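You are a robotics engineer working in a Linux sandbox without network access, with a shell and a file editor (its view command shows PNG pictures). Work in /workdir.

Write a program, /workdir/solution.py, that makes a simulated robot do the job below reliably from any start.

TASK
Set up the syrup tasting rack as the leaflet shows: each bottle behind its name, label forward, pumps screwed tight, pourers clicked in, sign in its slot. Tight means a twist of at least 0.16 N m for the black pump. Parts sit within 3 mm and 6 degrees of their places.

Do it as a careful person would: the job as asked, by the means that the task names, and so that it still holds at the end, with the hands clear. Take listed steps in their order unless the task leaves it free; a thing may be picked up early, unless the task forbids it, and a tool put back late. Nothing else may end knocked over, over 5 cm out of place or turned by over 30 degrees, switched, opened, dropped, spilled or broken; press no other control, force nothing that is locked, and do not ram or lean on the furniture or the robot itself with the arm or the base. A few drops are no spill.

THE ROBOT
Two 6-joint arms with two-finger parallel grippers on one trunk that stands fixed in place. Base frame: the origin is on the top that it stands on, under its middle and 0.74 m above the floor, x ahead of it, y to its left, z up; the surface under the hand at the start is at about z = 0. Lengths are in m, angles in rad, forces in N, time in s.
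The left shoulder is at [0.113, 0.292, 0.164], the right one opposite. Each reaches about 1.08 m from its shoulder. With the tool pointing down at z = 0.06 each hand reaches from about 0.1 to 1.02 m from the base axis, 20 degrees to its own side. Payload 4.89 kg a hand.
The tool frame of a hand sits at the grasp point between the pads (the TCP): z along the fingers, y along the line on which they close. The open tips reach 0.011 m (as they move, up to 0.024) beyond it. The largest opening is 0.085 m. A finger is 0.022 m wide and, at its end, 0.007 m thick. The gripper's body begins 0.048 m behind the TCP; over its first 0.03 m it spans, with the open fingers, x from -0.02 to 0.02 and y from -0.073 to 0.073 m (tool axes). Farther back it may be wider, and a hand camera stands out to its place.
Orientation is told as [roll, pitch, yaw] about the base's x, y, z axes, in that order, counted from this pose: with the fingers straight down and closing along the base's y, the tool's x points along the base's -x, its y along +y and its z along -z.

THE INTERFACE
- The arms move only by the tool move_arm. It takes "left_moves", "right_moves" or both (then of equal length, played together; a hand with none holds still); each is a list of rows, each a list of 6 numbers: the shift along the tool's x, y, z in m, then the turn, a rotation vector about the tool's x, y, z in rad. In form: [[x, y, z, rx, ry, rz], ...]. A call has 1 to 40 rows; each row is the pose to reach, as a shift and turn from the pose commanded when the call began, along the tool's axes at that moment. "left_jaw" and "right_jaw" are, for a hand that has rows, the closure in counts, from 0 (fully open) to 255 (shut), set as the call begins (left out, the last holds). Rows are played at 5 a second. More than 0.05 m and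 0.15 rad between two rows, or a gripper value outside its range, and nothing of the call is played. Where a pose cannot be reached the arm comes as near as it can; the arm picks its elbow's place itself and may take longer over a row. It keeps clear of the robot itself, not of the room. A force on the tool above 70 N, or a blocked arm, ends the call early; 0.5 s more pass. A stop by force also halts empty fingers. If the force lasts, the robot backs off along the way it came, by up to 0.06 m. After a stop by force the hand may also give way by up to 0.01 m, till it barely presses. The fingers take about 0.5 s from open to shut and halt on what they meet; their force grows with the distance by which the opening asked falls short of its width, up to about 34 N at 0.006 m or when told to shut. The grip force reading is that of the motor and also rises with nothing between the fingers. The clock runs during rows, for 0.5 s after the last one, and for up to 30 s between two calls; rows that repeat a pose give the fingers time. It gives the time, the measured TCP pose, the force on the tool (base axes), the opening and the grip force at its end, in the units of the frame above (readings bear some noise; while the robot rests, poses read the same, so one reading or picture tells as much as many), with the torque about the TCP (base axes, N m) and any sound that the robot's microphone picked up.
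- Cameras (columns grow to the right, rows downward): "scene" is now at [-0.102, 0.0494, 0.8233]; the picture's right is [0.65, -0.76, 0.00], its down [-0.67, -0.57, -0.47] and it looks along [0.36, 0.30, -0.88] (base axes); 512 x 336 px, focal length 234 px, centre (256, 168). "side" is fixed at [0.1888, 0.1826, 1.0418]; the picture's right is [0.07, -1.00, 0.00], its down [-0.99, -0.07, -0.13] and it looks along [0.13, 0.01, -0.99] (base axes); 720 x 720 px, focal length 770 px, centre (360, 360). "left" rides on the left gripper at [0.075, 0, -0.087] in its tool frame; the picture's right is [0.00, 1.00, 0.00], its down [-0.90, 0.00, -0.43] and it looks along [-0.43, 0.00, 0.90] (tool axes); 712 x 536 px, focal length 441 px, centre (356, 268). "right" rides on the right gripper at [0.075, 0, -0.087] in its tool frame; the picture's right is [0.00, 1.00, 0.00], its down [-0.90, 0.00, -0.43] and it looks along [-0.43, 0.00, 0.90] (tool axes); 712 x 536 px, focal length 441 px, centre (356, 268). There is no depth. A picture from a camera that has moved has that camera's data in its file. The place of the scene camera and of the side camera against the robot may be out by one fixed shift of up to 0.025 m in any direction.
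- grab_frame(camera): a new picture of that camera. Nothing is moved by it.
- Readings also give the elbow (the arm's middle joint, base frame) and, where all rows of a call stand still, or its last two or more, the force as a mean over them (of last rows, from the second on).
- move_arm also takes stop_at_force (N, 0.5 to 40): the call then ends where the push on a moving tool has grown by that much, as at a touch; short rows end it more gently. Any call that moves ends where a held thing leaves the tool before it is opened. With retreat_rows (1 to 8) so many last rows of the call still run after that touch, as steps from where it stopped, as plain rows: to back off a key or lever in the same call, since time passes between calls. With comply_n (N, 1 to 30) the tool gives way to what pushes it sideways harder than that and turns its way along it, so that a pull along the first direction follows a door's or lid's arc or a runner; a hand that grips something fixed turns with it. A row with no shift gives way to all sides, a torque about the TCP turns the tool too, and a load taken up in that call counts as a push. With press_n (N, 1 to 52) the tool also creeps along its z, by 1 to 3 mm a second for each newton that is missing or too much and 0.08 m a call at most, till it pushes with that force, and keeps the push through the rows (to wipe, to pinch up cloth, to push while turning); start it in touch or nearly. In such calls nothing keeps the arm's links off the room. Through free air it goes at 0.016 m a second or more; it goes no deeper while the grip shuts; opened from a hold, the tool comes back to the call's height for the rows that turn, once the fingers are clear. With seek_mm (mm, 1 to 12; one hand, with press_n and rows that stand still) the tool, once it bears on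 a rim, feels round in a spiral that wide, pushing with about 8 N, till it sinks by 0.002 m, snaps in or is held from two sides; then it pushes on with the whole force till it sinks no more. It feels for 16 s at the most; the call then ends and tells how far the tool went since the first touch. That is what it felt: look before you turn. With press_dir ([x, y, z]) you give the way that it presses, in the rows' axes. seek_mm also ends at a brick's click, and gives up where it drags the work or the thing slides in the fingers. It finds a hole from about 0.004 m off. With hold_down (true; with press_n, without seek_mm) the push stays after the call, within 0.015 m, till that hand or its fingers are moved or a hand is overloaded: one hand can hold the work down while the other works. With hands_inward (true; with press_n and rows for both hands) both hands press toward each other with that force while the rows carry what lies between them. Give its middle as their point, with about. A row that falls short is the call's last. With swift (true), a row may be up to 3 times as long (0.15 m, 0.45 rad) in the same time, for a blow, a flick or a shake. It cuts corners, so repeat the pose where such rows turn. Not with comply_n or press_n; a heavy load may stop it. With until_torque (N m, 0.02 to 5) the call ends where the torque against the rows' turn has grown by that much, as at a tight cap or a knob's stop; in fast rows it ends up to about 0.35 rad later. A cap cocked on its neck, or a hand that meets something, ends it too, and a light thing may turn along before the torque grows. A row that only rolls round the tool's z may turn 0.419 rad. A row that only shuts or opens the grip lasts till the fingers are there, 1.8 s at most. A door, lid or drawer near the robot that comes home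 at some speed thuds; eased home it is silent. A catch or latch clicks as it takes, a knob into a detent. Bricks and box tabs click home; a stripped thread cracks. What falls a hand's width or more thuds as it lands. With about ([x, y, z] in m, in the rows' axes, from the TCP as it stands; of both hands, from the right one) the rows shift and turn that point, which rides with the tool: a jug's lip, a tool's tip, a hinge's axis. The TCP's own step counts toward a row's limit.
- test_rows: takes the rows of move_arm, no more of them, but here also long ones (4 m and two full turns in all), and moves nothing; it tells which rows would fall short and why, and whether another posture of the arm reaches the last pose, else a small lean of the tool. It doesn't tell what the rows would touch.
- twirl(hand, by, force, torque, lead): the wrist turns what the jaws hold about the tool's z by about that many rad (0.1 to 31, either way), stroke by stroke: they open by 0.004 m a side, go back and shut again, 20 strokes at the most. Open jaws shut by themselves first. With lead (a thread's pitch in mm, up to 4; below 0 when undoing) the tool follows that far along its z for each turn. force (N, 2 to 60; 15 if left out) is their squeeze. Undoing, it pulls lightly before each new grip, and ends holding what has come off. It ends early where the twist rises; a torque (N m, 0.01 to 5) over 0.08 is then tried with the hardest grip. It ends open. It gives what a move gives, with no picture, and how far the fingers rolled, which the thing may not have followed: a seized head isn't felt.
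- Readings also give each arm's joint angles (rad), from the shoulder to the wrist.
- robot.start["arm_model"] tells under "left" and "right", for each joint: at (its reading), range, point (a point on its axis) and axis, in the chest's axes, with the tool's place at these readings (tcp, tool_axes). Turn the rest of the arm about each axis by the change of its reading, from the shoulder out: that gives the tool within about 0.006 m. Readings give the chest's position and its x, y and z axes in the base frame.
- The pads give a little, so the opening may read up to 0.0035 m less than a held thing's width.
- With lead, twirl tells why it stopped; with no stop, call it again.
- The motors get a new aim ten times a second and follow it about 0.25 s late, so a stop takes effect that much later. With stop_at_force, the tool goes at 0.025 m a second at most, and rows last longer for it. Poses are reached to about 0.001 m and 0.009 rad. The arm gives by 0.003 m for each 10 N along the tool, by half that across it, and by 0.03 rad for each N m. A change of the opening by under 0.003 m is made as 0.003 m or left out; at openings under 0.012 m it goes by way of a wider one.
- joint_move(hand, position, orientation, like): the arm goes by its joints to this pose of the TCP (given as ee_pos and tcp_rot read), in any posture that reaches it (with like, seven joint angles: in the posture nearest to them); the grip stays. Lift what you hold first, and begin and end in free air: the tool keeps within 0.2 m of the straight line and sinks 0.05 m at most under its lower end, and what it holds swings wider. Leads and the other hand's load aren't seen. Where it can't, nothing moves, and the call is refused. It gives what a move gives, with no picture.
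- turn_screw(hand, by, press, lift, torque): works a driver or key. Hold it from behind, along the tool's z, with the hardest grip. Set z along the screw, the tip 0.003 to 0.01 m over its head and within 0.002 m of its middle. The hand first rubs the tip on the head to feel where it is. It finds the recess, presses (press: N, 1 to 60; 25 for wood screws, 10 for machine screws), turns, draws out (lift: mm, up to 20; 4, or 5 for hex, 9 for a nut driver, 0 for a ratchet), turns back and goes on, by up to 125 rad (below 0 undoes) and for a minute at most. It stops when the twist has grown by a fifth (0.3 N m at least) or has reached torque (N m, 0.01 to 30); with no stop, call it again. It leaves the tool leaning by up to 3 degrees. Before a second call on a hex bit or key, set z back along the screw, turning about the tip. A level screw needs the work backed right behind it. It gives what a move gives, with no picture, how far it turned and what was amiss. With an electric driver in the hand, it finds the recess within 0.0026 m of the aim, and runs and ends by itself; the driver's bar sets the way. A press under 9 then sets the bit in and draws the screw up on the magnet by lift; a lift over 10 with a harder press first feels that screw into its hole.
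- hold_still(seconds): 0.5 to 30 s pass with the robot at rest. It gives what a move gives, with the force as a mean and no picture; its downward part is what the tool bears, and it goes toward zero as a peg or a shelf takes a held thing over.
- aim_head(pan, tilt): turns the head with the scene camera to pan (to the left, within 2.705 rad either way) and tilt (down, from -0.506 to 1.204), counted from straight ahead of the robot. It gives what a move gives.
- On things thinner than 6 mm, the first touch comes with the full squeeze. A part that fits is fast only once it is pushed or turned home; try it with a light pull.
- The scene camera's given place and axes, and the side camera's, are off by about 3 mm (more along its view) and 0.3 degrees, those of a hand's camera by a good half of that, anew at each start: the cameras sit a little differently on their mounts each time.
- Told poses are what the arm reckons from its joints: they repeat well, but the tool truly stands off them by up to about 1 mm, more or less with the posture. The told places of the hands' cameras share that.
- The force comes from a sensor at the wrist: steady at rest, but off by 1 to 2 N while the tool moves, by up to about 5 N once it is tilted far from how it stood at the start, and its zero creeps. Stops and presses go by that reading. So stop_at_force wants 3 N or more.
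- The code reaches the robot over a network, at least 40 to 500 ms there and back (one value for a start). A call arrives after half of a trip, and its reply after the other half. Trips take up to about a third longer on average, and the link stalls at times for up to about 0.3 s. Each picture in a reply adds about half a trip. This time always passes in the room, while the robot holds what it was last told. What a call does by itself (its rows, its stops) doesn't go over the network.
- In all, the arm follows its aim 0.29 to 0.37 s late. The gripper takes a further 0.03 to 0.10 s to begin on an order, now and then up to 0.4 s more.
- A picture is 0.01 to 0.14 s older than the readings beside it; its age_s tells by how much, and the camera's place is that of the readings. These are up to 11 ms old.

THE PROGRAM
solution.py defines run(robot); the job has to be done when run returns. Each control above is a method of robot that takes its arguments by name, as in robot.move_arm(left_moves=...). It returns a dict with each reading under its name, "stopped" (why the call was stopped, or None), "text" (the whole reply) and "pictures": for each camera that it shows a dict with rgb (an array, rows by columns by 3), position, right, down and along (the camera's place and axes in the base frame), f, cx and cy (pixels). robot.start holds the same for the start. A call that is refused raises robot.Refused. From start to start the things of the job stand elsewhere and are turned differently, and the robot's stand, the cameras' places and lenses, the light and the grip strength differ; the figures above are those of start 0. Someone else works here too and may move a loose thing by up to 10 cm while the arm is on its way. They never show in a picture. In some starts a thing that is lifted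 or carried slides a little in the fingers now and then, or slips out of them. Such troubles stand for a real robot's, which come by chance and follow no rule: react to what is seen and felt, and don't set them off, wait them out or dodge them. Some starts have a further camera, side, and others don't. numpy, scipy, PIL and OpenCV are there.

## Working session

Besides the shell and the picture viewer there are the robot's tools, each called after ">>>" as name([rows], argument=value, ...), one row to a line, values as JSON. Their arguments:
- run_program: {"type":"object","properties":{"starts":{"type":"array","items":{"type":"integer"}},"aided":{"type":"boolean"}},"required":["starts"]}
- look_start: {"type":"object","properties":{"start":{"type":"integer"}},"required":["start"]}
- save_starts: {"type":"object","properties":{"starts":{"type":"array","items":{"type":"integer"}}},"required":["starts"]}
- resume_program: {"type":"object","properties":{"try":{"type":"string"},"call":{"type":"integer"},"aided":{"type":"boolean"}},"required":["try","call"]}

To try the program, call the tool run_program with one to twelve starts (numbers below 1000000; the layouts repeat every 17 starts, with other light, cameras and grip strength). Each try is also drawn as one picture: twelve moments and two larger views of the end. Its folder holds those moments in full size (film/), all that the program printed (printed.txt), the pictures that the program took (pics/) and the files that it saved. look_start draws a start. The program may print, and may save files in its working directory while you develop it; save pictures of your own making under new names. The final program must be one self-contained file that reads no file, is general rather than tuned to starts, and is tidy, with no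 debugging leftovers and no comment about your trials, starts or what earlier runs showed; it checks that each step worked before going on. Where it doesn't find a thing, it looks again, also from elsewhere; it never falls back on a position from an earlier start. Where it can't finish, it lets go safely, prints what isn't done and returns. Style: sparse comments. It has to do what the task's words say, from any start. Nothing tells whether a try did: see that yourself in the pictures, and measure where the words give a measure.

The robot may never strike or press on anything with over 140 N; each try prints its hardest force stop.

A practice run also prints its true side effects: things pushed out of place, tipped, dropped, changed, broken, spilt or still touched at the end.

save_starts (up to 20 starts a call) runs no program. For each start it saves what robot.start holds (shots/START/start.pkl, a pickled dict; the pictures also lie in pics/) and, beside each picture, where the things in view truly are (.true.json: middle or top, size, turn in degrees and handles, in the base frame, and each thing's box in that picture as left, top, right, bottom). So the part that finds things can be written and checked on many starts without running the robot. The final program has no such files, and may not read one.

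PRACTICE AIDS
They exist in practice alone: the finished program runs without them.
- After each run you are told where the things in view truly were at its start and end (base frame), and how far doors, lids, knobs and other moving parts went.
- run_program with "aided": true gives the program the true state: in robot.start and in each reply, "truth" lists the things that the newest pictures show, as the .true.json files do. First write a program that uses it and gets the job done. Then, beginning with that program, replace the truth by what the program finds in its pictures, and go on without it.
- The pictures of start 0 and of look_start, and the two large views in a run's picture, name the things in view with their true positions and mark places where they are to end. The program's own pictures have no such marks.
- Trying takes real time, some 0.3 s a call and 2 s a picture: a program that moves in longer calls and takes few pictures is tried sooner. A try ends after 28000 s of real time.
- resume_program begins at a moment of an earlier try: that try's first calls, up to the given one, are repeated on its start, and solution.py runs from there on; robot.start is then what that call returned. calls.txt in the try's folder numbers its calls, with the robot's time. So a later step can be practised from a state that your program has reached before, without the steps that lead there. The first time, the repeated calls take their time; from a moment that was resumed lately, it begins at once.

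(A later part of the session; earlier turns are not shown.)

```bash
cd /workdir && cat build.sh && ./build.sh && wc -l solution.py fin/*.py
```

```text
#!/bin/sh
cd /workdir; cat fin/[a-z]_*.py $1 > solution.py && python -c "exec(open('solution.py').read())" && wc -l solution.py
1356 solution.py
  1356 solution.py
    73 fin/a_geom.py
   164 fin/b_arm.py
   202 fin/c_view.py
   319 fin/d_things.py
   180 fin/e_scene.py
   116 fin/f_plan.py
   302 fin/g_job.py
  2712 total
```

>>> run_program(starts=[200,201,202,203,204,205,206,207,208,209,210,211])

```text
start 200: the program ran to its end; ended at 861 s after 520 calls; force stops 0; side effects: none; picture: runs/035_start200/film.png
truly, at the start (base frame, m): tasting rack middle [0.234, 0.283, 0.02], turned -130.0 degrees; rose sample bottle middle [0.408, 0.288, 0.056], turned -130.0 degrees; mint sample bottle middle [0.448, 0.124, 0.056], turned -138.0 degrees; mango sample bottle middle [0.372, 0.215, 0.056], turned -129.0 degrees; blueberry sample bottle middle [0.516, 0.377, 0.056], turned -121.0 degrees; caramel sample bottle middle [0.543, 0.229, 0.056], turned 6.0 degrees; tasting sign middle [0.16, 0.008, 0.061], turned -117.0 degrees; black pump middle [0.377, 0.058, 0.084], turned 55.0 degrees; black pump middle [0.338, 0.002, 0.084], turned 55.0 degrees; black pump middle [0.299, -0.054, 0.084], turned 55.0 degrees; steel pourer middle [0.272, 0.149, 0.045], turned -151.0 degrees; steel pourer middle [0.215, 0.116, 0.045], turned -151.0 degrees; pump stand middle [0.327, 0.01, 0.052], turned -35.0 degrees; pourer block middle [0.244, 0.131, 0.013], turned -151.0 degrees; sign rest middle [0.16, 0.008, 0.013], turned -117.0 degrees; leaflet middle [0.72, 0.087, 0.133], turned -137.0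 degrees
truly, at the end (base frame, m): tasting rack middle [0.234, 0.283, 0.02], turned -130.0 degrees; rose sample bottle middle [0.349, 0.42, 0.066], turned -130.0 degrees; mint sample bottle middle [0.302, 0.365, 0.066], turned -130.0 degrees; mango sample bottle middle [0.257, 0.31, 0.066], turned -131.0 degrees; blueberry sample bottle middle [0.21, 0.255, 0.066], turned -130.0 degrees; caramel sample bottle middle [0.164, 0.199, 0.066], turned -130.0 degrees; tasting sign middle [0.117, 0.142, 0.065], turned -130.0 degrees; black pump middle [0.153, 0.208, 0.086], turned -130.0 degrees; black pump middle [0.246, 0.319, 0.086], turned -130.0 degrees; black pump middle [0.338, 0.429, 0.086], turned -129.0 degrees; steel pourer middle [0.209, 0.256, 0.142], turned -129.0 degrees; steel pourer middle [0.301, 0.366, 0.142], turned -128.0 degrees; pourer block middle [0.244, 0.131, 0.013], turned -151.0 degrees; pump stand middle [0.327, 0.01, 0.052], turned -35.0 degrees; sign rest middle [0.16, 0.008, 0.013], turned -117.0 degrees
The rack is set up.

start 201: the program ran to its end; ended at 892 s after 468 calls; force stops 0; side effects: none; picture: runs/035_start201/film.png
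truly, at the start (base frame, m): tasting rack middle [0.215, 0.267, 0.02], turned -144.0 degrees; rose sample bottle middle [0.411, 0.262, 0.056], turned -120.0 degrees; mint sample bottle middle [0.409, 0.128, 0.056], turned -157.0 degrees; mango sample bottle middle [0.36, 0.21, 0.056], turned -137.0 degrees; blueberry sample bottle middle [0.53, 0.319, 0.056], turned -137.0 degrees; caramel sample bottle middle [0.536, 0.171, 0.056], turned -108.0 degrees; tasting sign middle [0.18, 0.061, 0.061], turned -132.0 degrees; black pump middle [0.369, 0.023, 0.084], turned 59.0 degrees; black pump middle [0.334, -0.035, 0.084], turned 59.0 degrees; black pump middle [0.298, -0.093, 0.084], turned 59.0 degrees; steel pourer middle [0.302, 0.166, 0.045], turned -143.0 degrees; steel pourer middle [0.25, 0.127, 0.045], turned -143.0 degrees; pump stand middle [0.321, -0.027, 0.052], turned -31.0 degrees; pourer block middle [0.277, 0.145, 0.013], turned -143.0 degrees; sign rest middle [0.18, 0.061, 0.013], turned -132.0 degrees; leaflet middle [0.684, 0.097, 0.133], turned -134.0 degrees
truly, at the end (base frame, m): tasting rack middle [0.215, 0.267, 0.02], turned -144.0 degrees; rose sample bottle middle [0.361, 0.372, 0.066], turned -145.0 degrees; mint sample bottle middle [0.303, 0.33, 0.066], turned -144.0 degrees; mango sample bottle middle [0.245, 0.288, 0.066], turned -145.0 degrees; blueberry sample bottle middle [0.186, 0.247, 0.066], turned -144.0 degrees; caramel sample bottle middle [0.128, 0.204, 0.066], turned -145.0 degrees; tasting sign middle [0.067, 0.16, 0.065], turned -144.0 degrees; black pump middle [0.119, 0.215, 0.086], turned -145.0 degrees; black pump middle [0.236, 0.299, 0.086], turned -144.0 degrees; black pump middle [0.353, 0.383, 0.086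], turned -145.0 degrees; steel pourer middle [0.185, 0.248, 0.142], turned -144.0 degrees; steel pourer middle [0.302, 0.331, 0.142], turned -145.0 degrees; pourer block middle [0.277, 0.145, 0.013], turned -143.0 degrees; pump stand middle [0.321, -0.027, 0.052], turned -31.0 degrees; sign rest middle [0.179, 0.061, 0.013], turned -131.0 degrees; leaflet middle [0.684, 0.097, 0.133], turned -134.0 degrees
The rack is set up.

start 202: the program ran to its end; ended at 816 s after 470 calls; force stops 0; side effects: none; picture: runs/035_start202/film.png
truly, at the start (base frame, m): tasting rack middle [0.201, 0.232, 0.02], turned -144.0 degrees; rose sample bottle middle [0.421, 0.265, 0.056], turned -148.0 degrees; mint sample bottle middle [0.408, 0.124, 0.056], turned -158.0 degrees; mango sample bottle middle [0.358, 0.212, 0.056], turned -148.0 degrees; blueberry sample bottle middle [0.492, 0.325, 0.056], turned -152.0 degrees; caramel sample bottle middle [0.545, 0.249, 0.056], turned -168.0 degrees; tasting sign middle [0.242, -0.026, 0.061], turned -157.0 degrees; black pump middle [0.479, 0.054, 0.084], turned 44.0 degrees; black pump middle [0.43, 0.007, 0.084], turned 44.0 degrees; black pump middle [0.381, -0.04, 0.084], turned 44.0 degrees; steel pourer middle [0.285, 0.155, 0.045], turned -131.0 degrees; steel pourer middle [0.241, 0.106, 0.045], turned -131.0 degrees; pump stand middle [0.42, 0.017, 0.052], turned -46.0 degrees; pourer block middle [0.264, 0.13, 0.013], turned -131.0 degrees; sign rest middle [0.242, -0.026, 0.013], turned -157.0 degrees; leaflet middle [0.663, 0.009, 0.133], turned -136.0 degrees
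truly, at the end (base frame, m): tasting rack middle [0.201, 0.232, 0.02], turned -144.0 degrees; rose sample bottle middle [0.346, 0.337, 0.066], turned -145.0 degrees; mint sample bottle middle [0.289, 0.295, 0.066], turned -144.0 degrees; mango sample bottle middle [0.23, 0.253, 0.066], turned -145.0 degrees; blueberry sample bottle middle [0.172, 0.21, 0.066], turned -144.0 degrees; caramel sample bottle middle [0.114, 0.168, 0.066], turned -145.0 degrees; tasting sign middle [0.054, 0.125, 0.065], turned -144.0 degrees; black pump middle [0.106, 0.18, 0.086], turned -145.0 degrees; black pump middle [0.222, 0.264, 0.086], turned -144.0 degrees; black pump middle [0.338, 0.349, 0.086], turned -145.0 degrees; steel pourer middle [0.171, 0.212, 0.142], turned -144.0 degrees; steel pourer middle [0.288, 0.297, 0.142], turned -145.0 degrees; pourer block middle [0.264, 0.13, 0.013], turned -131.0 degrees; pump stand middle [0.42, 0.017, 0.052], turned -46.0 degrees; sign rest middle [0.242, -0.026, 0.013], turned -157.0 degrees; leaflet middle [0.663, 0.009, 0.133], turned -136.0 degrees
The rack is set up.

start 203: the program ran to its end; ended at 936 s after 507 calls; force stops 0; side effects: none; picture: runs/035_start203/film.png
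truly, at the start (base frame, m): tasting rack middle [0.19, 0.221, 0.02], turned -124.0 degrees; rose sample bottle middle [0.438, 0.268, 0.056], turned -149.0 degrees; mint sample bottle middle [0.49, 0.142, 0.056], turned -152.0 degrees; mango sample bottle middle [0.379, 0.223, 0.056], turned -46.0 degrees; blueberry sample bottle middle [0.492, 0.384, 0.056], turned -109.0 degrees; caramel sample bottle middle [0.557, 0.208, 0.056], turned -132.0 degrees; tasting sign middle [0.162, -0.016, 0.061], turned -148.0 degrees; black pump middle [0.399, 0.017, 0.084], turned 44.0 degrees; black pump middle [0.35, -0.03, 0.084], turned 44.0 degrees; black pump middle [0.301, -0.078, 0.084], turned 44.0 degrees; steel pourer middle [0.295, 0.141, 0.045], turned -133.0 degrees; steel pourer middle [0.25, 0.093, 0.045], turned -133.0 degrees; leaflet middle [0.62, -0.031, 0.133], turned -135.0 degrees; pump stand middle [0.34, -0.02, 0.052], turned -46.0 degrees; pourer block middle [0.274, 0.116, 0.013], turned -133.0 degrees
truly, at the end (base frame, m): tasting rack middle [0.19, 0.221, 0.02], turned -124.0 degrees; rose sample bottle middle [0.289, 0.371, 0.066], turned -125.0 degrees; mint sample bottle middle [0.25, 0.31, 0.066], turned -123.0 degrees; mango sample bottle middle [0.21, 0.25, 0.066], turned -125.0 degrees; blueberry sample bottle middle [0.17, 0.191, 0.066], turned -123.0 degrees; caramel sample bottle middle [0.13, 0.13, 0.066], turned -125.0 degrees; tasting sign middle [0.09, 0.068, 0.065], turned -124.0 degrees; black pump middle [0.119, 0.138, 0.086], turned -125.0 degrees; black pump middle [0.198, 0.258, 0.086], turned -125.0 degrees; black pump middle [0.278, 0.378, 0.086], turned -124.0 degrees; steel pourer middle [0.168, 0.192, 0.142],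 turned -124.0 degrees; steel pourer middle [0.249, 0.311, 0.142], turned -122.0 degrees; pourer block middle [0.274, 0.116, 0.013], turned -133.0 degrees; pump stand middle [0.34, -0.02, 0.052], turned -46.0 degrees; sign rest middle [0.161, -0.016, 0.013], turned -148.0 degrees; leaflet middle [0.62, -0.031, 0.133], turned -135.0 degrees
The rack is set up.

start 204: the program ran to its end; ended at 1406 s after 707 calls; force stops 0; side effects: none; picture: runs/035_start204/film.png
truly, at the start (base frame, m): tasting rack middle [0.226, 0.233, 0.02], turned -101.0 degrees; rose sample bottle middle [0.357, 0.316, 0.056], turned -80.0 degrees; mint sample bottle middle [0.477, 0.304, 0.056], turned -97.0 degrees; mango sample bottle middle [0.358, 0.238, 0.056], turned -81.0 degrees; blueberry sample bottle middle [0.365, 0.443, 0.056], turned -67.0 degrees; caramel sample bottle middle [0.454, 0.414, 0.056], turned -100.0 degrees; tasting sign middle [0.275, -0.076, 0.061], turned -108.0 degrees; black pump middle [0.518, 0.203, 0.084], turned 77.0 degrees; black pump middle [0.503, 0.137, 0.084], turned 77.0 degrees; black pump middle [0.488, 0.07, 0.084], turned 77.0 degrees; steel pourer middle [0.358, 0.151, 0.045], turned -73.0 degrees; steel pourer middle [0.377, 0.087, 0.045], turned -73.0 degrees; leaflet middle [0.698, 0.268, 0.133], turned -88.0 degrees; pump stand middle [0.489, 0.14, 0.052], turned -13.0 degrees; pourer block middle [0.369, 0.119, 0.013], turned -73.0 degrees; sign rest middle [0.275, -0.076, 0.013], turned -108.0 degrees
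truly, at the end (base frame, m): tasting rack middle [0.227, 0.233, 0.02], turned -101.0 degrees; rose sample bottle middle [0.26, 0.41, 0.066], turned -101.0 degrees; mint sample bottle middle [0.246, 0.339, 0.066], turned -101.0 degrees; mango sample bottle middle [0.233, 0.268, 0.066], turned -101.0 degrees; blueberry sample bottle middle [0.219, 0.199, 0.066], turned -101.0 degrees; caramel sample bottle middle [0.206, 0.127, 0.066], turned -101.0 degrees; tasting sign middle [0.193, 0.054, 0.065], turned -101.0 degrees; black pump middle [0.192, 0.129, 0.086], turned -101.0 degrees; black pump middle [0.219, 0.271, 0.086], turned -100.0 degrees; black pump middle [0.246, 0.412, 0.086], turned -100.0 degrees; steel pourer middle [0.218, 0.199, 0.142], turned -100.0 degrees; steel pourer middle [0.245, 0.34, 0.142], turned -101.0 degrees; pourer block middle [0.369, 0.119, 0.013], turned -73.0 degrees; pump stand middle [0.489, 0.14, 0.052], turned -13.0 degrees; sign rest middle [0.277, -0.076, 0.013], turned -108.0 degrees; leaflet middle [0.698, 0.268, 0.133], turned -88.0 degrees
caramel: stopped in row 4 (right hand): the held thing left the tool; the commanded pose is now the measured one
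The rack is set up.

start 205: the program ran to its end; ended at 854 s after 469 calls; force stops 0; side effects: none; picture: runs/035_start205/film.png
truly, at the start (base frame, m): tasting rack middle [0.211, 0.255, 0.02], turned -135.0 degrees; rose sample bottle middle [0.409, 0.263, 0.056], turned -91.0 degrees; mint sample bottle middle [0.442, 0.114, 0.056], turned -51.0 degrees; mango sample bottle middle [0.338, 0.209, 0.056], turned -126.0 degrees; blueberry sample bottle middle [0.456, 0.36, 0.056], turned -112.0 degrees; caramel sample bottle middle [0.497, 0.229, 0.056], turned -161.0 degrees; tasting sign middle [0.141, -0.005, 0.061], turned -144.0 degrees; black pump middle [0.309, -0.007, 0.084], turned 43.0 degrees; black pump middle [0.258, -0.053, 0.084], turned 43.0 degrees; black pump middle [0.208, -0.099, 0.084], turned 43.0 degrees; steel pourer middle [0.282, 0.137, 0.045], turned -143.0 degrees; steel pourer middle [0.23, 0.098, 0.045], turned -143.0 degrees; leaflet middle [0.652, 0.078, 0.133], turned -143.0 degrees; pump stand middle [0.249, -0.042, 0.052], turned -47.0 degrees; pourer block middle [0.257, 0.116, 0.013], turned -143.0 degrees; sign rest middle [0.141, -0.005, 0.013], turned -144.0 degrees
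truly, at the end (base frame, m): tasting rack middle [0.211, 0.255, 0.02], turned -135.0 degrees; rose sample bottle middle [0.338, 0.383, 0.066], turned -136.0 degrees; mint sample bottle middle [0.287, 0.333, 0.066], turned -135.0 degrees; mango sample bottle middle [0.237, 0.28, 0.066], turned -136.0 degrees; blueberry sample bottle middle [0.186, 0.23, 0.066], turned -134.0 degrees; caramel sample bottle middle [0.135, 0.178, 0.066], turned -135.0 degrees; tasting sign middle [0.083, 0.126, 0.065], turned -135.0 degrees; black pump middle [0.125, 0.188, 0.086], turned -136.0 degrees; black pump middle [0.226, 0.29, 0.086], turned -135.0 degrees; black pump middle [0.328, 0.393, 0.086], turned -135.0 degrees; steel pourer middle [0.185, 0.231, 0.142], turned -135.0 degrees; steel pourer middle [0.286, 0.334, 0.142], turned -134.0 degrees; pourer block middle [0.257, 0.116, 0.013], turned -143.0 degrees; pump stand middle [0.249, -0.042, 0.052], turned -47.0 degrees; leaflet middle [0.652, 0.078, 0.133], turned -143.0 degrees; sign rest middle [0.141, -0.005, 0.013], turned -144.0 degrees
The rack is set up.

start 206: the program ran to its end; ended at 793 s after 467 calls; force stops 0; side effects: none; picture: runs/035_start206/film.png
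truly, at the start (base frame, m): tasting rack middle [0.211, 0.207, 0.02], turned -136.0 degrees; rose sample bottle middle [0.413, 0.25, 0.056], turned -127.0 degrees; mint sample bottle middle [0.463, 0.146, 0.056], turned -122.0 degrees; mango sample bottle middle [0.377, 0.183, 0.056], turned -127.0 degrees; blueberry sample bottle middle [0.464, 0.372, 0.056], turned -88.0 degrees; caramel sample bottle middle [0.522, 0.08, 0.056], turned -141.0 degrees; tasting sign middle [0.169, 0.01, 0.061], turned -134.0 degrees; black pump middle [0.387, 0.045, 0.084], turned 32.0 degrees; black pump middle [0.329, 0.008, 0.084], turned 32.0 degrees; black pump middle [0.272, -0.028, 0.084], turned 32.0 degrees; steel pourer middle [0.277, 0.15, 0.045], turned -128.0 degrees; steel pourer middle [0.236, 0.098, 0.045], turned -128.0 degrees; pump stand middle [0.322, 0.02, 0.052], turned -58.0 degrees; pourer block middle [0.258, 0.124, 0.013], turned -128.0 degrees; leaflet middle [0.664, 0.015, 0.133], turned -135.0 degrees; sign rest middle [0.169, 0.01, 0.013], turned -134.0 degrees
truly, at the end (base frame, m): tasting rack middle [0.211, 0.207, 0.02], turned -136.0 degrees; rose sample bottle middle [0.34, 0.333, 0.066], turned -137.0 degrees; mint sample bottle middle [0.288, 0.283, 0.066], turned -136.0 degrees; mango sample bottle middle [0.236, 0.232, 0.066], turned -137.0 degrees; blueberry sample bottle middle [0.185, 0.183, 0.066], turned -136.0 degrees; caramel sample bottle middle [0.133, 0.132, 0.066], turned -137.0 degrees; tasting sign middle [0.08, 0.08, 0.065], turned -136.0 degrees; black pump middle [0.124, 0.142, 0.086], turned -137.0 degrees; black pump middle [0.226, 0.242, 0.086], turned -136.0 degrees; black pump middle [0.33, 0.343, 0.086],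 turned -137.0 degrees; steel pourer middle [0.184, 0.184, 0.142], turned -137.0 degrees; steel pourer middle [0.287, 0.284, 0.142], turned -137.0 degrees; pourer block middle [0.257, 0.123, 0.013], turned -128.0 degrees; pump stand middle [0.322, 0.02, 0.052], turned -58.0 degrees; sign rest middle [0.169, 0.01, 0.013], turned -134.0 degrees; leaflet middle [0.664, 0.015, 0.133], turned -135.0 degrees
The rack is set up.

start 207: the program ran to its end; ended at 1100 s after 683 calls; force stops 0; side effects: none; picture: runs/035_start207/film.png
truly, at the start (base frame, m): tasting rack middle [0.2, 0.259, 0.02], turned -132.0 degrees; rose sample bottle middle [0.42, 0.262, 0.056], turned -152.0 degrees; mint sample bottle middle [0.475, 0.137, 0.056], turned 107.0 degrees; mango sample bottle middle [0.347, 0.225, 0.056], turned -130.0 degrees; blueberry sample bottle middle [0.471, 0.347, 0.056], turned -141.0 degrees; caramel sample bottle middle [0.561, 0.268, 0.056], turned -138.0 degrees; tasting sign middle [0.171, 0.009, 0.061], turned -148.0 degrees; black pump middle [0.413, 0.061, 0.084], turned 42.0 degrees; black pump middle [0.362, 0.016, 0.084], turned 42.0 degrees; black pump middle [0.311, -0.029, 0.084], turned 42.0 degrees; steel pourer middle [0.28, 0.14, 0.045], turned -131.0 degrees; steel pourer middle [0.237, 0.091, 0.045], turned -131.0 degrees; pump stand middle [0.353, 0.027, 0.052], turned -48.0 degrees; leaflet middle [0.614, 0.005, 0.133], turned -143.0 degrees; pourer block middle [0.26, 0.115, 0.013], turned -131.0 degrees; sign rest middle [0.171, 0.009, 0.013], turned -148.0 degrees
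truly, at the end (base frame, m): tasting rack middle [0.2, 0.259, 0.02], turned -132.0 degrees; rose sample bottle middle [0.32, 0.394, 0.066], turned -133.0 degrees; mint sample bottle middle [0.271, 0.34, 0.066], turned -132.0 degrees; mango sample bottle middle [0.224, 0.286, 0.066], turned -132.0 degrees; blueberry sample bottle middle [0.176, 0.233, 0.066], turned -132.0 degrees; caramel sample bottle middle [0.128, 0.178, 0.066], turned -132.0 degrees; tasting sign middle [0.079, 0.123, 0.065], turned -132.0 degrees; black pump middle [0.213, 0.295, 0.086], turned -131.0 degrees; black pump middle [0.309, 0.403, 0.086], turned -131.0 degrees; black pump middle [0.118, 0.188, 0.086], turned -132.0 degrees; steel pourer middle [0.175, 0.234, 0.142], turned -130.0 degrees; steel pourer middle [0.27, 0.341, 0.142], turned -131.0 degrees; pourer block middle [0.26, 0.115, 0.013], turned -131.0 degrees; pump stand middle [0.353, 0.027, 0.052], turned -48.0 degrees; sign rest middle [0.171, 0.01, 0.013], turned -148.0 degrees; leaflet middle [0.614, 0.005, 0.133], turned -143.0 degrees
mint: stopped in row 4 (right hand): the held thing left the tool; the commanded pose is now the measured one
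rose pump: it does not go in
The rack is set up.

start 208: the program ran to its end; ended at 1328 s after 740 calls; force stops 0; side effects: none; picture: runs/035_start208/film.png
truly, at the start (base frame, m): tasting rack middle [0.179, 0.306, 0.02], turned -141.0 degrees; rose sample bottle middle [0.395, 0.309, 0.056], turned -123.0 degrees; mint sample bottle middle [0.424, 0.195, 0.056], turned -131.0 degrees; mango sample bottle middle [0.348, 0.228, 0.056], turned -152.0 degrees; blueberry sample bottle middle [0.426, 0.394, 0.056], turned -107.0 degrees; caramel sample bottle middle [0.493, 0.142, 0.056], turned -151.0 degrees; tasting sign middle [0.113, 0.044, 0.061], turned -146.0 degrees; black pump middle [0.39, 0.04, 0.084], turned 15.0 degrees; black pump middle [0.324, 0.022, 0.084], turned 15.0 degrees; black pump middle [0.258, 0.005, 0.084], turned 15.0 degrees; steel pourer middle [0.234, 0.202, 0.045], turned -127.0 degrees; steel pourer middle [0.194, 0.149, 0.045], turned -127.0 degrees; pump stand middle [0.321, 0.036, 0.052], turned -75.0 degrees; leaflet middle [0.629, 0.053, 0.133], turned -136.0 degrees; pourer block middle [0.215, 0.175, 0.013], turned -127.0 degrees; sign rest middle [0.113, 0.044, 0.013], turned -146.0 degrees
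truly, at the end (base frame, m): tasting rack middle [0.179, 0.306, 0.02], turned -141.0 degrees; rose sample bottle middle [0.318, 0.42, 0.066], turned -142.0 degrees; mint sample bottle middle [0.262, 0.374, 0.066], turned -141.0 degrees; mango sample bottle middle [0.208, 0.328, 0.066], turned -141.0 degrees; blueberry sample bottle middle [0.152, 0.283, 0.066], turned -141.0 degrees; caramel sample bottle middle [0.096, 0.237, 0.066], turned -141.0 degrees; tasting sign middle [0.038, 0.19, 0.065], turned -141.0 degrees; black pump middle [0.087, 0.248, 0.086], turned -142.0 degrees; black pump middle [0.199, 0.339, 0.086], turned -140.0 degrees; black pump middle [0.309, 0.431, 0.086], turned -141.0 degrees; steel pourer middle [0.151, 0.284, 0.142], turned -139.0 degrees; steel pourer middle [0.261, 0.376, 0.142], turned -141.0 degrees; pump stand middle [0.321, 0.036, 0.052], turned -75.0 degrees; pourer block middle [0.216, 0.175, 0.013], turned -127.0 degrees; leaflet middle [0.629, 0.053, 0.133], turned -136.0 degrees; sign rest middle [0.113, 0.045, 0.013], turned -147.0 degrees
mint: stopped in row 4 (right hand): the held thing left the tool; the commanded pose is now the measured one
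blueberry: stopped in row 4 (right hand): the held thing left the tool; the commanded pose is now the measured one
The rack is set up.

start 209: the program ran to its end; ended at 1368 s after 648 calls; force stops 0; side effects: none; picture: runs/035_start209/film.png
truly, at the start (base frame, m): tasting rack middle [0.194, 0.216, 0.02], turned -131.0 degrees; rose sample bottle middle [0.371, 0.194, 0.056], turned 142.0 degrees; mint sample bottle middle [0.412, 0.082, 0.056], turned -141.0 degrees; mango sample bottle middle [0.28, 0.152, 0.056], turned -145.0 degrees; blueberry sample bottle middle [0.436, 0.313, 0.056], turned -141.0 degrees; caramel sample bottle middle [0.468, 0.155, 0.056], turned -157.0 degrees; tasting sign middle [0.117, -0.061, 0.061], turned -126.0 degrees; black pump middle [0.34, 0.026, 0.084], turned 45.0 degrees; black pump middle [0.292, -0.022, 0.084], turned 45.0 degrees; black pump middle [0.244, -0.07, 0.084], turned 45.0 degrees; steel pourer middle [0.229, 0.078, 0.045], turned -135.0 degrees; steel pourer middle [0.182, 0.032, 0.045], turned -135.0 degrees; leaflet middle [0.561, -0.017, 0.133], turned -136.0 degrees; pump stand middle [0.282, -0.012, 0.052], turned -45.0 degrees; pourer block middle [0.207, 0.054, 0.013], turned -135.0 degrees
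truly, at the end (base frame, m): tasting rack middle [0.194, 0.216, 0.02], turned -131.0 degrees; rose sample bottle middle [0.312, 0.353, 0.066], turned -132.0 degrees; mint sample bottle middle [0.264, 0.299, 0.066], turned -131.0 degrees; mango sample bottle middle [0.214, 0.124, 0.025], turned -32.0 degrees; blueberry sample bottle middle [0.17, 0.19, 0.066], turned -131.0 degrees; caramel sample bottle middle [0.124, 0.134, 0.066], turned -132.0 degrees; tasting sign middle [0.075, 0.078, 0.065], turned -131.0 degrees; black pump middle [0.113, 0.144, 0.086], turned -132.0 degrees; black pump middle [0.292, -0.022, 0.084], turned 45.0 degrees; black pump middle [0.302, 0.362, 0.086], turned -131.0 degrees; steel pourer middle [0.169, 0.191, 0.142], turned -131.0 degrees; steel pourer middle [0.263, 0.3, 0.142], turned -130.0 degrees; pump stand middle [0.282, -0.012, 0.052], turned -45.0 degrees; pourer block middle [0.205, 0.045, 0.013], turned -138.0 degrees; leaflet middle [0.561, -0.017, 0.133], turned -136.0 degrees
mango: stopped in row 3 (right hand): the held thing left the tool; the commanded pose is now the measured one
mango: the hand cannot get at it
mango: the hand cannot get at it
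mango: the hand cannot get at it
mango: the hand cannot get at it
mango: the hand cannot get at it
mango: the hand cannot get at it
Not done: mango, mango pump

start 210: the program ran to its end; ended at 862 s after 510 calls; force stops 0; side effects: none; picture: runs/035_start210/film.png
truly, at the start (base frame, m): tasting rack middle [0.192, 0.228, 0.02], turned -122.0 degrees; rose sample bottle middle [0.415, 0.255, 0.056], turned -126.0 degrees; mint sample bottle middle [0.446, 0.13, 0.056], turned -162.0 degrees; mango sample bottle middle [0.361, 0.188, 0.056], turned -138.0 degrees; blueberry sample bottle middle [0.509, 0.357, 0.056], turned -150.0 degrees; caramel sample bottle middle [0.517, 0.246, 0.056], turned -132.0 degrees; tasting sign middle [0.174, 0.001, 0.061], turned -135.0 degrees; black pump middle [0.382, -0.008, 0.084], turned 36.0 degrees; black pump middle [0.327, -0.048, 0.084], turned 36.0 degrees; black pump middle [0.271, -0.088, 0.084], turned 36.0 degrees; steel pourer middle [0.297, 0.128, 0.045], turned -129.0 degrees; steel pourer middle [0.256, 0.077, 0.045], turned -129.0 degrees; leaflet middle [0.621, -0.001, 0.133], turned -135.0 degrees; pump stand middle [0.318, -0.037, 0.052], turned -54.0 degrees; pourer block middle [0.278, 0.101, 0.013], turned -129.0 degrees
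truly, at the end (base frame, m): tasting rack middle [0.192, 0.228, 0.02], turned -122.0 degrees; rose sample bottle middle [0.288, 0.381, 0.066], turned -122.0 degrees; mint sample bottle middle [0.248, 0.32, 0.066], turned -122.0 degrees; mango sample bottle middle [0.211, 0.258, 0.066], turned -123.0 degrees; blueberry sample bottle middle [0.172, 0.198, 0.066], turned -122.0 degrees; caramel sample bottle middle [0.134, 0.136, 0.066], turned -123.0 degrees; tasting sign middle [0.095, 0.074, 0.065], turned -122.0 degrees; black pump middle [0.122, 0.144, 0.086], turned -123.0 degrees; black pump middle [0.199, 0.266, 0.086], turned -123.0 degrees; black pump middle [0.276, 0.388, 0.086], turned -121.0 degrees; steel pourer middle [0.171, 0.199, 0.142], turned -122.0 degrees; steel pourer middle [0.247, 0.321, 0.142], turned -121.0 degrees; pourer block middle [0.278, 0.102, 0.013], turned -129.0 degrees; pump stand middle [0.318, -0.037, 0.052], turned -54.0 degrees; sign rest middle [0.174, 0.002, 0.013], turned -134.0 degrees; leaflet middle [0.621, -0.001, 0.133], turned -135.0 degrees
The rack is set up.

start 211: the program ran to its end; ended at 1192 s after 667 calls; force stops 0; side effects: none; picture: runs/035_start211/film.png
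truly, at the start (base frame, m): tasting rack middle [0.197, 0.287, 0.02], turned -130.0 degrees; rose sample bottle middle [0.389, 0.277, 0.056], turned -137.0 degrees; mint sample bottle middle [0.452, 0.197, 0.056], turned -139.0 degrees; mango sample bottle middle [0.304, 0.242, 0.056], turned -126.0 degrees; blueberry sample bottle middle [0.444, 0.36, 0.056], turned -140.0 degrees; caramel sample bottle middle [0.513, 0.288, 0.056], turned -129.0 degrees; tasting sign middle [0.182, 0.002, 0.061], turned -149.0 degrees; black pump middle [0.371, 0.134, 0.084], turned 83.0 degrees; black pump middle [0.362, 0.066, 0.084], turned 83.0 degrees; black pump middle [0.354, -0.001, 0.084], turned 83.0 degrees; steel pourer middle [0.245, 0.188, 0.045], turned -139.0 degrees; steel pourer middle [0.196, 0.144, 0.045], turned -139.0 degrees; leaflet middle [0.621, 0.054, 0.133], turned -135.0 degrees; pump stand middle [0.348, 0.068, 0.052], turned -7.0 degrees; sign rest middle [0.182, 0.002, 0.013], turned -149.0 degrees; pourer block middle [0.222, 0.165, 0.013], turned -139.0 degrees
truly, at the end (base frame, m): tasting rack middle [0.197, 0.287, 0.02], turned -130.0 degrees; rose sample bottle middle [0.312, 0.424, 0.066], turned -131.0 degrees; mint sample bottle middle [0.266, 0.37, 0.066], turned -130.0 degrees; mango sample bottle middle [0.219, 0.314, 0.066], turned -131.0 degrees; blueberry sample bottle middle [0.174, 0.26, 0.066], turned -130.0 degrees; caramel sample bottle middle [0.127, 0.204, 0.066], turned -131.0 degrees; tasting sign middle [0.081, 0.146, 0.065], turned -130.0 degrees; black pump middle [0.117, 0.213, 0.086], turned -131.0 degrees; black pump middle [0.209, 0.323, 0.086], turned -130.0 degrees; black pump middle [0.301, 0.433, 0.086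], turned -128.0 degrees; steel pourer middle [0.173, 0.261, 0.142], turned -131.0 degrees; steel pourer middle [0.265, 0.371, 0.142], turned -130.0 degrees; pump stand middle [0.348, 0.068, 0.052], turned -7.0 degrees; pourer block middle [0.222, 0.165, 0.013], turned -139.0 degrees; sign rest middle [0.182, 0.002, 0.013], turned -149.0 degrees; leaflet middle [0.621, 0.054, 0.133], turned -135.0 degrees
sign: it is not in its place
sign: it is not in its place
sign: it is not in its place
sign: it is not in its place
sign: it is not in its place
sign: it is not in its place
sign: it is not in its place
Not done: sign
```

```bash
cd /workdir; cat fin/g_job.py
```

```text
# ---------------------------------------------------------------- the job

TABLE_CENTRE = np.array([0.33, 0.19])
CAMERA_IN_TOOL = shift(0.075, 0, -0.087)
NUDGES = ((0, 0), (0, 0), (0.0013, 0), (-0.0013, 0), (0, 0.002), (0, -0.002), (0.0026, 0), (-0.0026, 0))
TIGHT = 0.3


class Job:
    def __init__(self, robot):
        self.robot, self.scene, self.planner = robot, Scene(), None
        self.arm = Arm(robot, "right", park_left(robot, robot.aim_head(pan=-0.6, tilt=1.0)))
        self.searches = 0
        self.held = self.grip = None
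        self.hold = None        # the tool's pose in the held part's frame, as last seen
        self.source = None      # where the held part last stood

    # ------------------------------------------------------------ looking

    def look(self):
        self.arm.settle()
        picture = self.robot.grab_frame(camera="right")["pictures"]["right"]
        return View(picture, self.arm.pose(), float(self.arm.read("opening")), self.scene.mount)

    def look_round(self, centre, radius, phase):
        views = []
        for angle in 0.4 - (np.arange(7) + phase) * 2 * np.pi / 7:
            tool = upright(*centre, 0.45, angle) @ shift(x=-radius) @ turn(y=0.24) @ DOWN @ inv(CAMERA_IN_TOOL)
            if (distance(tool) < 0.98 and workable(eased(tool))
                    and gap(apply(tool, hand_points(FULL_OPENING)), ROBOT_COLUMNS) > 0.07):
                self.arm.travel(tool, 0.3, opening=FULL_OPENING)
                views.append(self.look())
        return views

    def survey(self):
        """Looks at the table from a ring of places, and from a new one toward a part that it then misses."""
        views = self.look_round(TABLE_CENTRE, 0.16, 0.0)
        missing = self.scene.update(views)
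        if missing:
            self.searches += 1
            seen = missing[0].last_seen
            centre = TABLE_CENTRE if seen is None else (TABLE_CENTRE + seen[:2, 3]) / 2
            views += self.look_round(centre, (0.11, 0.2, 0.25)[self.searches % 3], 0.38 * self.searches % 1)
            self.scene.update(views, anywhere=True)
        if RACK not in self.scene.holders:
            raise Trouble("the rack is not to be seen")
        self.planner = self.planner or Planner(self.scene)

    def check_rack(self, view):
        scene = self.scene
        p = best_fit([view], RACK.shape, [scene.holders[RACK]], flat(0.0015, 0.004), scene.columns(RACK), least=0.28)
        if p is None:
            raise Trouble("the rack is not where it was")
        scene.move_holder(RACK, p)

    def check_hold(self, view):
        """Sees how the held part has slid in the fingers."""
        part, gripped = self.held, self.grip.tool
        shape = moved(inv(gripped), part.hanging if self.grip in part.kind.grips else part.whole)
        starts = [view.tool @ inv(self.hold) @ gripped] + [view.tool] * (part.kind is not SIGN)
        tool = best_fit([view], shape, starts, part.kind.play, (), least=0.3, enough=1.0)
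        if tool is None:
            raise Trouble("it is not seen in the fingers")
        part.pose = tool @ inv(gripped)
        self.hold = inv(part.pose) @ view.tool

    # ------------------------------------------------------------ taking

    def take(self, part):
        """Picks the part up; returns the pose to set it in first, if the grip is not one for its seat."""
        arm, scene = self.arm, self.scene
        for _ in range(8):
            grip, goal = self.planner.plan(part)
            self.grip = grip
            arm.travel(drawn_back(part.pose @ grip.tool), CROSS_Z, opening=grip.opening)
            if scene.recheck(part, self.look()):
                arm.approach(part.pose @ grip.tool)
                if goal is not None or scene.recheck(part, self.look()):
                    self.close_on(part, grip)
                    arm.lift(part.kind.depth + 0.01, step=0.012)
                    return goal
                arm.line(drawn_back(arm.aim))
        raise Trouble("it keeps moving")

    def close_on(self, part, grip):
        self.arm.line(part.pose @ grip.tool)
        self.held, self.grip, self.hold, self.source = part, grip, grip.tool, part.pose
        if self.arm.jaws(0.0) < part.kind.width - 0.003:
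            raise Trouble("the fingers did not close on it")

    def release(self):
        if self.held:
            self.arm.jaws(self.grip.opening)
        self.held = None
        self.arm.line(drawn_back(self.arm.aim))

    # ------------------------------------------------------------ setting down

    def carry_height(self):
        hang = max(norm(ball[:3] - self.hold[:3, 3]) + ball[3] for ball in self.held.balls)
        return np.vstack(self.scene.clutter(self.held))[:, 2].max() + hang + 0.02

    def lower(self, goal, pivot=None):
        """Lowers the held part till it bears; returns whether it does so at the goal."""
        arm, kind = self.arm, self.held.kind
        arm.line(shift(z=kind.depth + 0.006) @ goal @ self.hold, pivot)
        bears = arm.line(shift(z=-0.012) @ goal @ self.hold, pivot, step=0.006, stop_at_force=kind.touch)
        self.held.pose = arm.pose() @ inv(self.hold)
        down = bears and self.held.pose[2, 3] - goal[2, 3] < kind.slack
        if down:
            self.source = self.held.pose
        return down

    def put(self, goal):
        """Sets the held part down by feel; returns whether it bears at the goal."""
        self.arm.travel(shift(z=self.held.kind.depth + 0.015) @ goal @ self.hold, self.carry_height())
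        return any(self.lower(shift(*nudge) @ goal) for nudge in NUDGES[1:])

    def relay(self, part, goal):
        if part.kind is not BOTTLE:
            self.check_hold(self.look())
        if not self.put(goal):
            raise Trouble("it cannot be set down")
        self.release()

    def insert(self, part):
        arm, scene, kind = self.arm, self.scene, part.kind
        height = self.carry_height()
        for nudge in NUDGES:
            seat = scene.seat(part)
            arm.travel(shift(z=kind.depth + 0.015) @ seat @ self.hold @ shift(*kind.aside), height,
                       at_height(seat, kind.mouth))
            view = self.look()
            self.check_hold(view)
            if kind is BOTTLE and label_contrast(view, part.pose, ())[0] < 0.07:
                raise Trouble("its label is not on the side that was expected")
            self.check_rack(view)
            goal, height = scene.seat(part) @ shift(*nudge), 0.0
            if self.lower(goal, at_height(goal, kind.mouth)):
                return
            if kind is SIGN:    # it is seen edge-on, so only the rim tells how far it has slid down
                self.hold = inv(at_height(part.pose, kind.mouth - 0.001)) @ arm.pose()
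            arm.lift(0.005)
        raise Trouble("it does not go in")

    # ------------------------------------------------------------ making fast

    def hover(self, part, places):
        grip = self.planner.choose_grip(part, places)
        if grip is None:
            raise Trouble("its place is out of reach")
        tool = at_height(places[0] @ grip.tool, HOVER_Z)
        self.arm.travel(tool, CROSS_Z if apart(self.arm.aim, tool) > 0.02 else HOVER_Z, opening=grip.opening)
        return grip

    def inspect(self, part):
        """Looks at a part in the rack; returns its error of pose."""
        self.hover(part, [self.scene.seat(part)])
        view = self.look()
        self.check_rack(view)
        self.scene.recheck(part, view)
        return as_row(inv(self.scene.seat(part)) @ part.pose)

    def regrip(self, part):
        """Takes hold of a part on its bottle; returns by how much it is turned from the front."""
        error = self.inspect(part)
        grip = self.hover(part, [part.pose, self.scene.seat(part)])
        self.arm.approach(part.pose @ grip.tool)
        self.close_on(part, grip)
        return error[5]

    def align(self, part):
        """Turns a part that lies on its bottle's neck to the front, and ends holding it."""
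        arm, clear = self.arm, 0.006 * (part.kind is PUMP)
        for _ in range(4):
            error = self.regrip(part)
            if abs(error) < rad(2.3):
                return
            part.pose = part.pose @ turn(z=-error)
            arm.lift(clear)
            arm.line(shift(z=clear) @ part.pose @ self.hold)
            arm.lift(-2 * clear, step=0.004, stop_at_force=4)
            self.release()
        raise Trouble("it cannot be turned to the front")

    def screw(self, part):
        """Turns the held pump down in half turns, then feels that it is tight."""
        arm, full = self.arm, 2 * np.pi * THREAD_TURNS
        end = np.clip(arm.joints()[5] + np.pi / 2, np.pi - 2.95, 2.95)
        while part.turned < full - 0.3:
            roll, start = arm.joints()[5], arm.aim
            by = min(end - roll, full - part.turned + 0.3)
            count = int(by / (0.2 if by > full - part.turned - 0.5 else 0.4)) + 1
            stopped = arm.play([start @ turn(z=by * k / count) for k in range(1, count + 1)],
                               press_n=4, until_torque=0.12)
            part.turned += arm.joints()[5] - roll
            if stopped or part.turned >= full - 0.3:
                break
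            z = self.scene.seat(part)[2, 3] + self.hold[2, 3]
            tool = upright(*part.pose[:2, 3], z, yaw_of(arm.aim @ DOWN)) @ DOWN
            arm.play([arm.aim] * 3 + [eased(shift(z=up) @ tool) for up in (0.021, 0.042)], self.grip.opening)
            arm.line(shift(z=0.042) @ tool @ turn(z=-np.pi))
            arm.approach(tool @ turn(z=-np.pi))
            arm.jaws(0.0)
        for _ in range(20):
            arm.line(arm.aim @ turn(z=0.035))
            twist = abs(arm.read("torque")[2])
            if twist > 0.4:
                break
        arm.line(arm.aim @ turn(z=-0.05))
        self.release()
        part.pose = self.scene.seat(part)
        if twist < TIGHT:
            raise Trouble("it does not come tight")

    def click_in(self, part):
        """Pushes the held pourer home, with the fingertips if the grip slips."""
        arm = self.arm
        for _ in range(6):
            if not part.clicked:
                arm.lift(-0.002)
        self.release()
        if not part.clicked:
            self.inspect(part)
            grip = self.hover(part, [part.pose])
            arm.jaws(0.014)
            arm.line(shift(z=0.008) @ part.pose @ grip.tool, step=0.004, stop_at_force=25)
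            arm.rise(HOVER_Z)
        if not part.clicked:
            raise Trouble("it does not click in")

    def finish(self, part):
        if part.kind is POURER:
            if not self.held:
                self.align(part)
            self.click_in(part)
        elif self.held:
            self.release()
        if part.kind is PUMP:
            (self.regrip if part.turned else self.align)(part)
            self.screw(part)
        error = self.inspect(part)
        if norm(error[:2]) > 0.003 or abs(error[5]) > rad(4.5):
            raise Trouble("it is not in its place")
        part.done = True

    # ------------------------------------------------------------ the whole

    def let_go(self):
        """Puts back what the fingers have lifted, opens them and draws the hand away."""
        arm, part = self.arm, self.held
        arm.settle()
        holding = part and 0.002 < arm.read("opening") < self.grip.opening - 0.004
        if holding and norm((arm.aim - self.source @ self.hold)[:3, 3]) > 0.014:
            try:
                self.put(self.source)
            except Trouble as trouble:
                print(f"Putting back {part.name}: {trouble}")
        self.release()
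        arm.rise(CROSS_Z)

    def do(self, part):
        part.tries += 1
        self.arm.sounds = part.sounds
        if part.pose is None:
            raise Trouble("it is not to be seen")
        if not self.scene.seated(part):
            goal = self.take(part)
            if goal is not None:
                return self.relay(part, goal)
            self.insert(part)
        self.finish(part)

    def work(self):
        part = None
        for _ in range(40):
            try:
                if part is None or not part.done:
                    self.let_go()
                    self.survey()
                part = self.scene.next_part()
                if part is None:
                    break
                self.do(part)
            except Trouble as trouble:
                print(f"{part.name if part else 'Survey'}: {trouble}")
                if part:
                    part.failed_grips.append(self.grip)
        self.let_go()
        self.arm.travel(upright(*TABLE_CENTRE, 0.33, yaw_of(self.arm.aim @ DOWN)) @ DOWN, 0.3)


def run(robot):
    job = Job(robot)
    try:
        job.work()
    except Trouble as trouble:
        print(f"Stopped: {trouble}")
    undone = [part.name for part in job.scene.parts if not part.done]
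    print("Not done: " + ", ".join(undone) if undone else "The rack is set up.")
```

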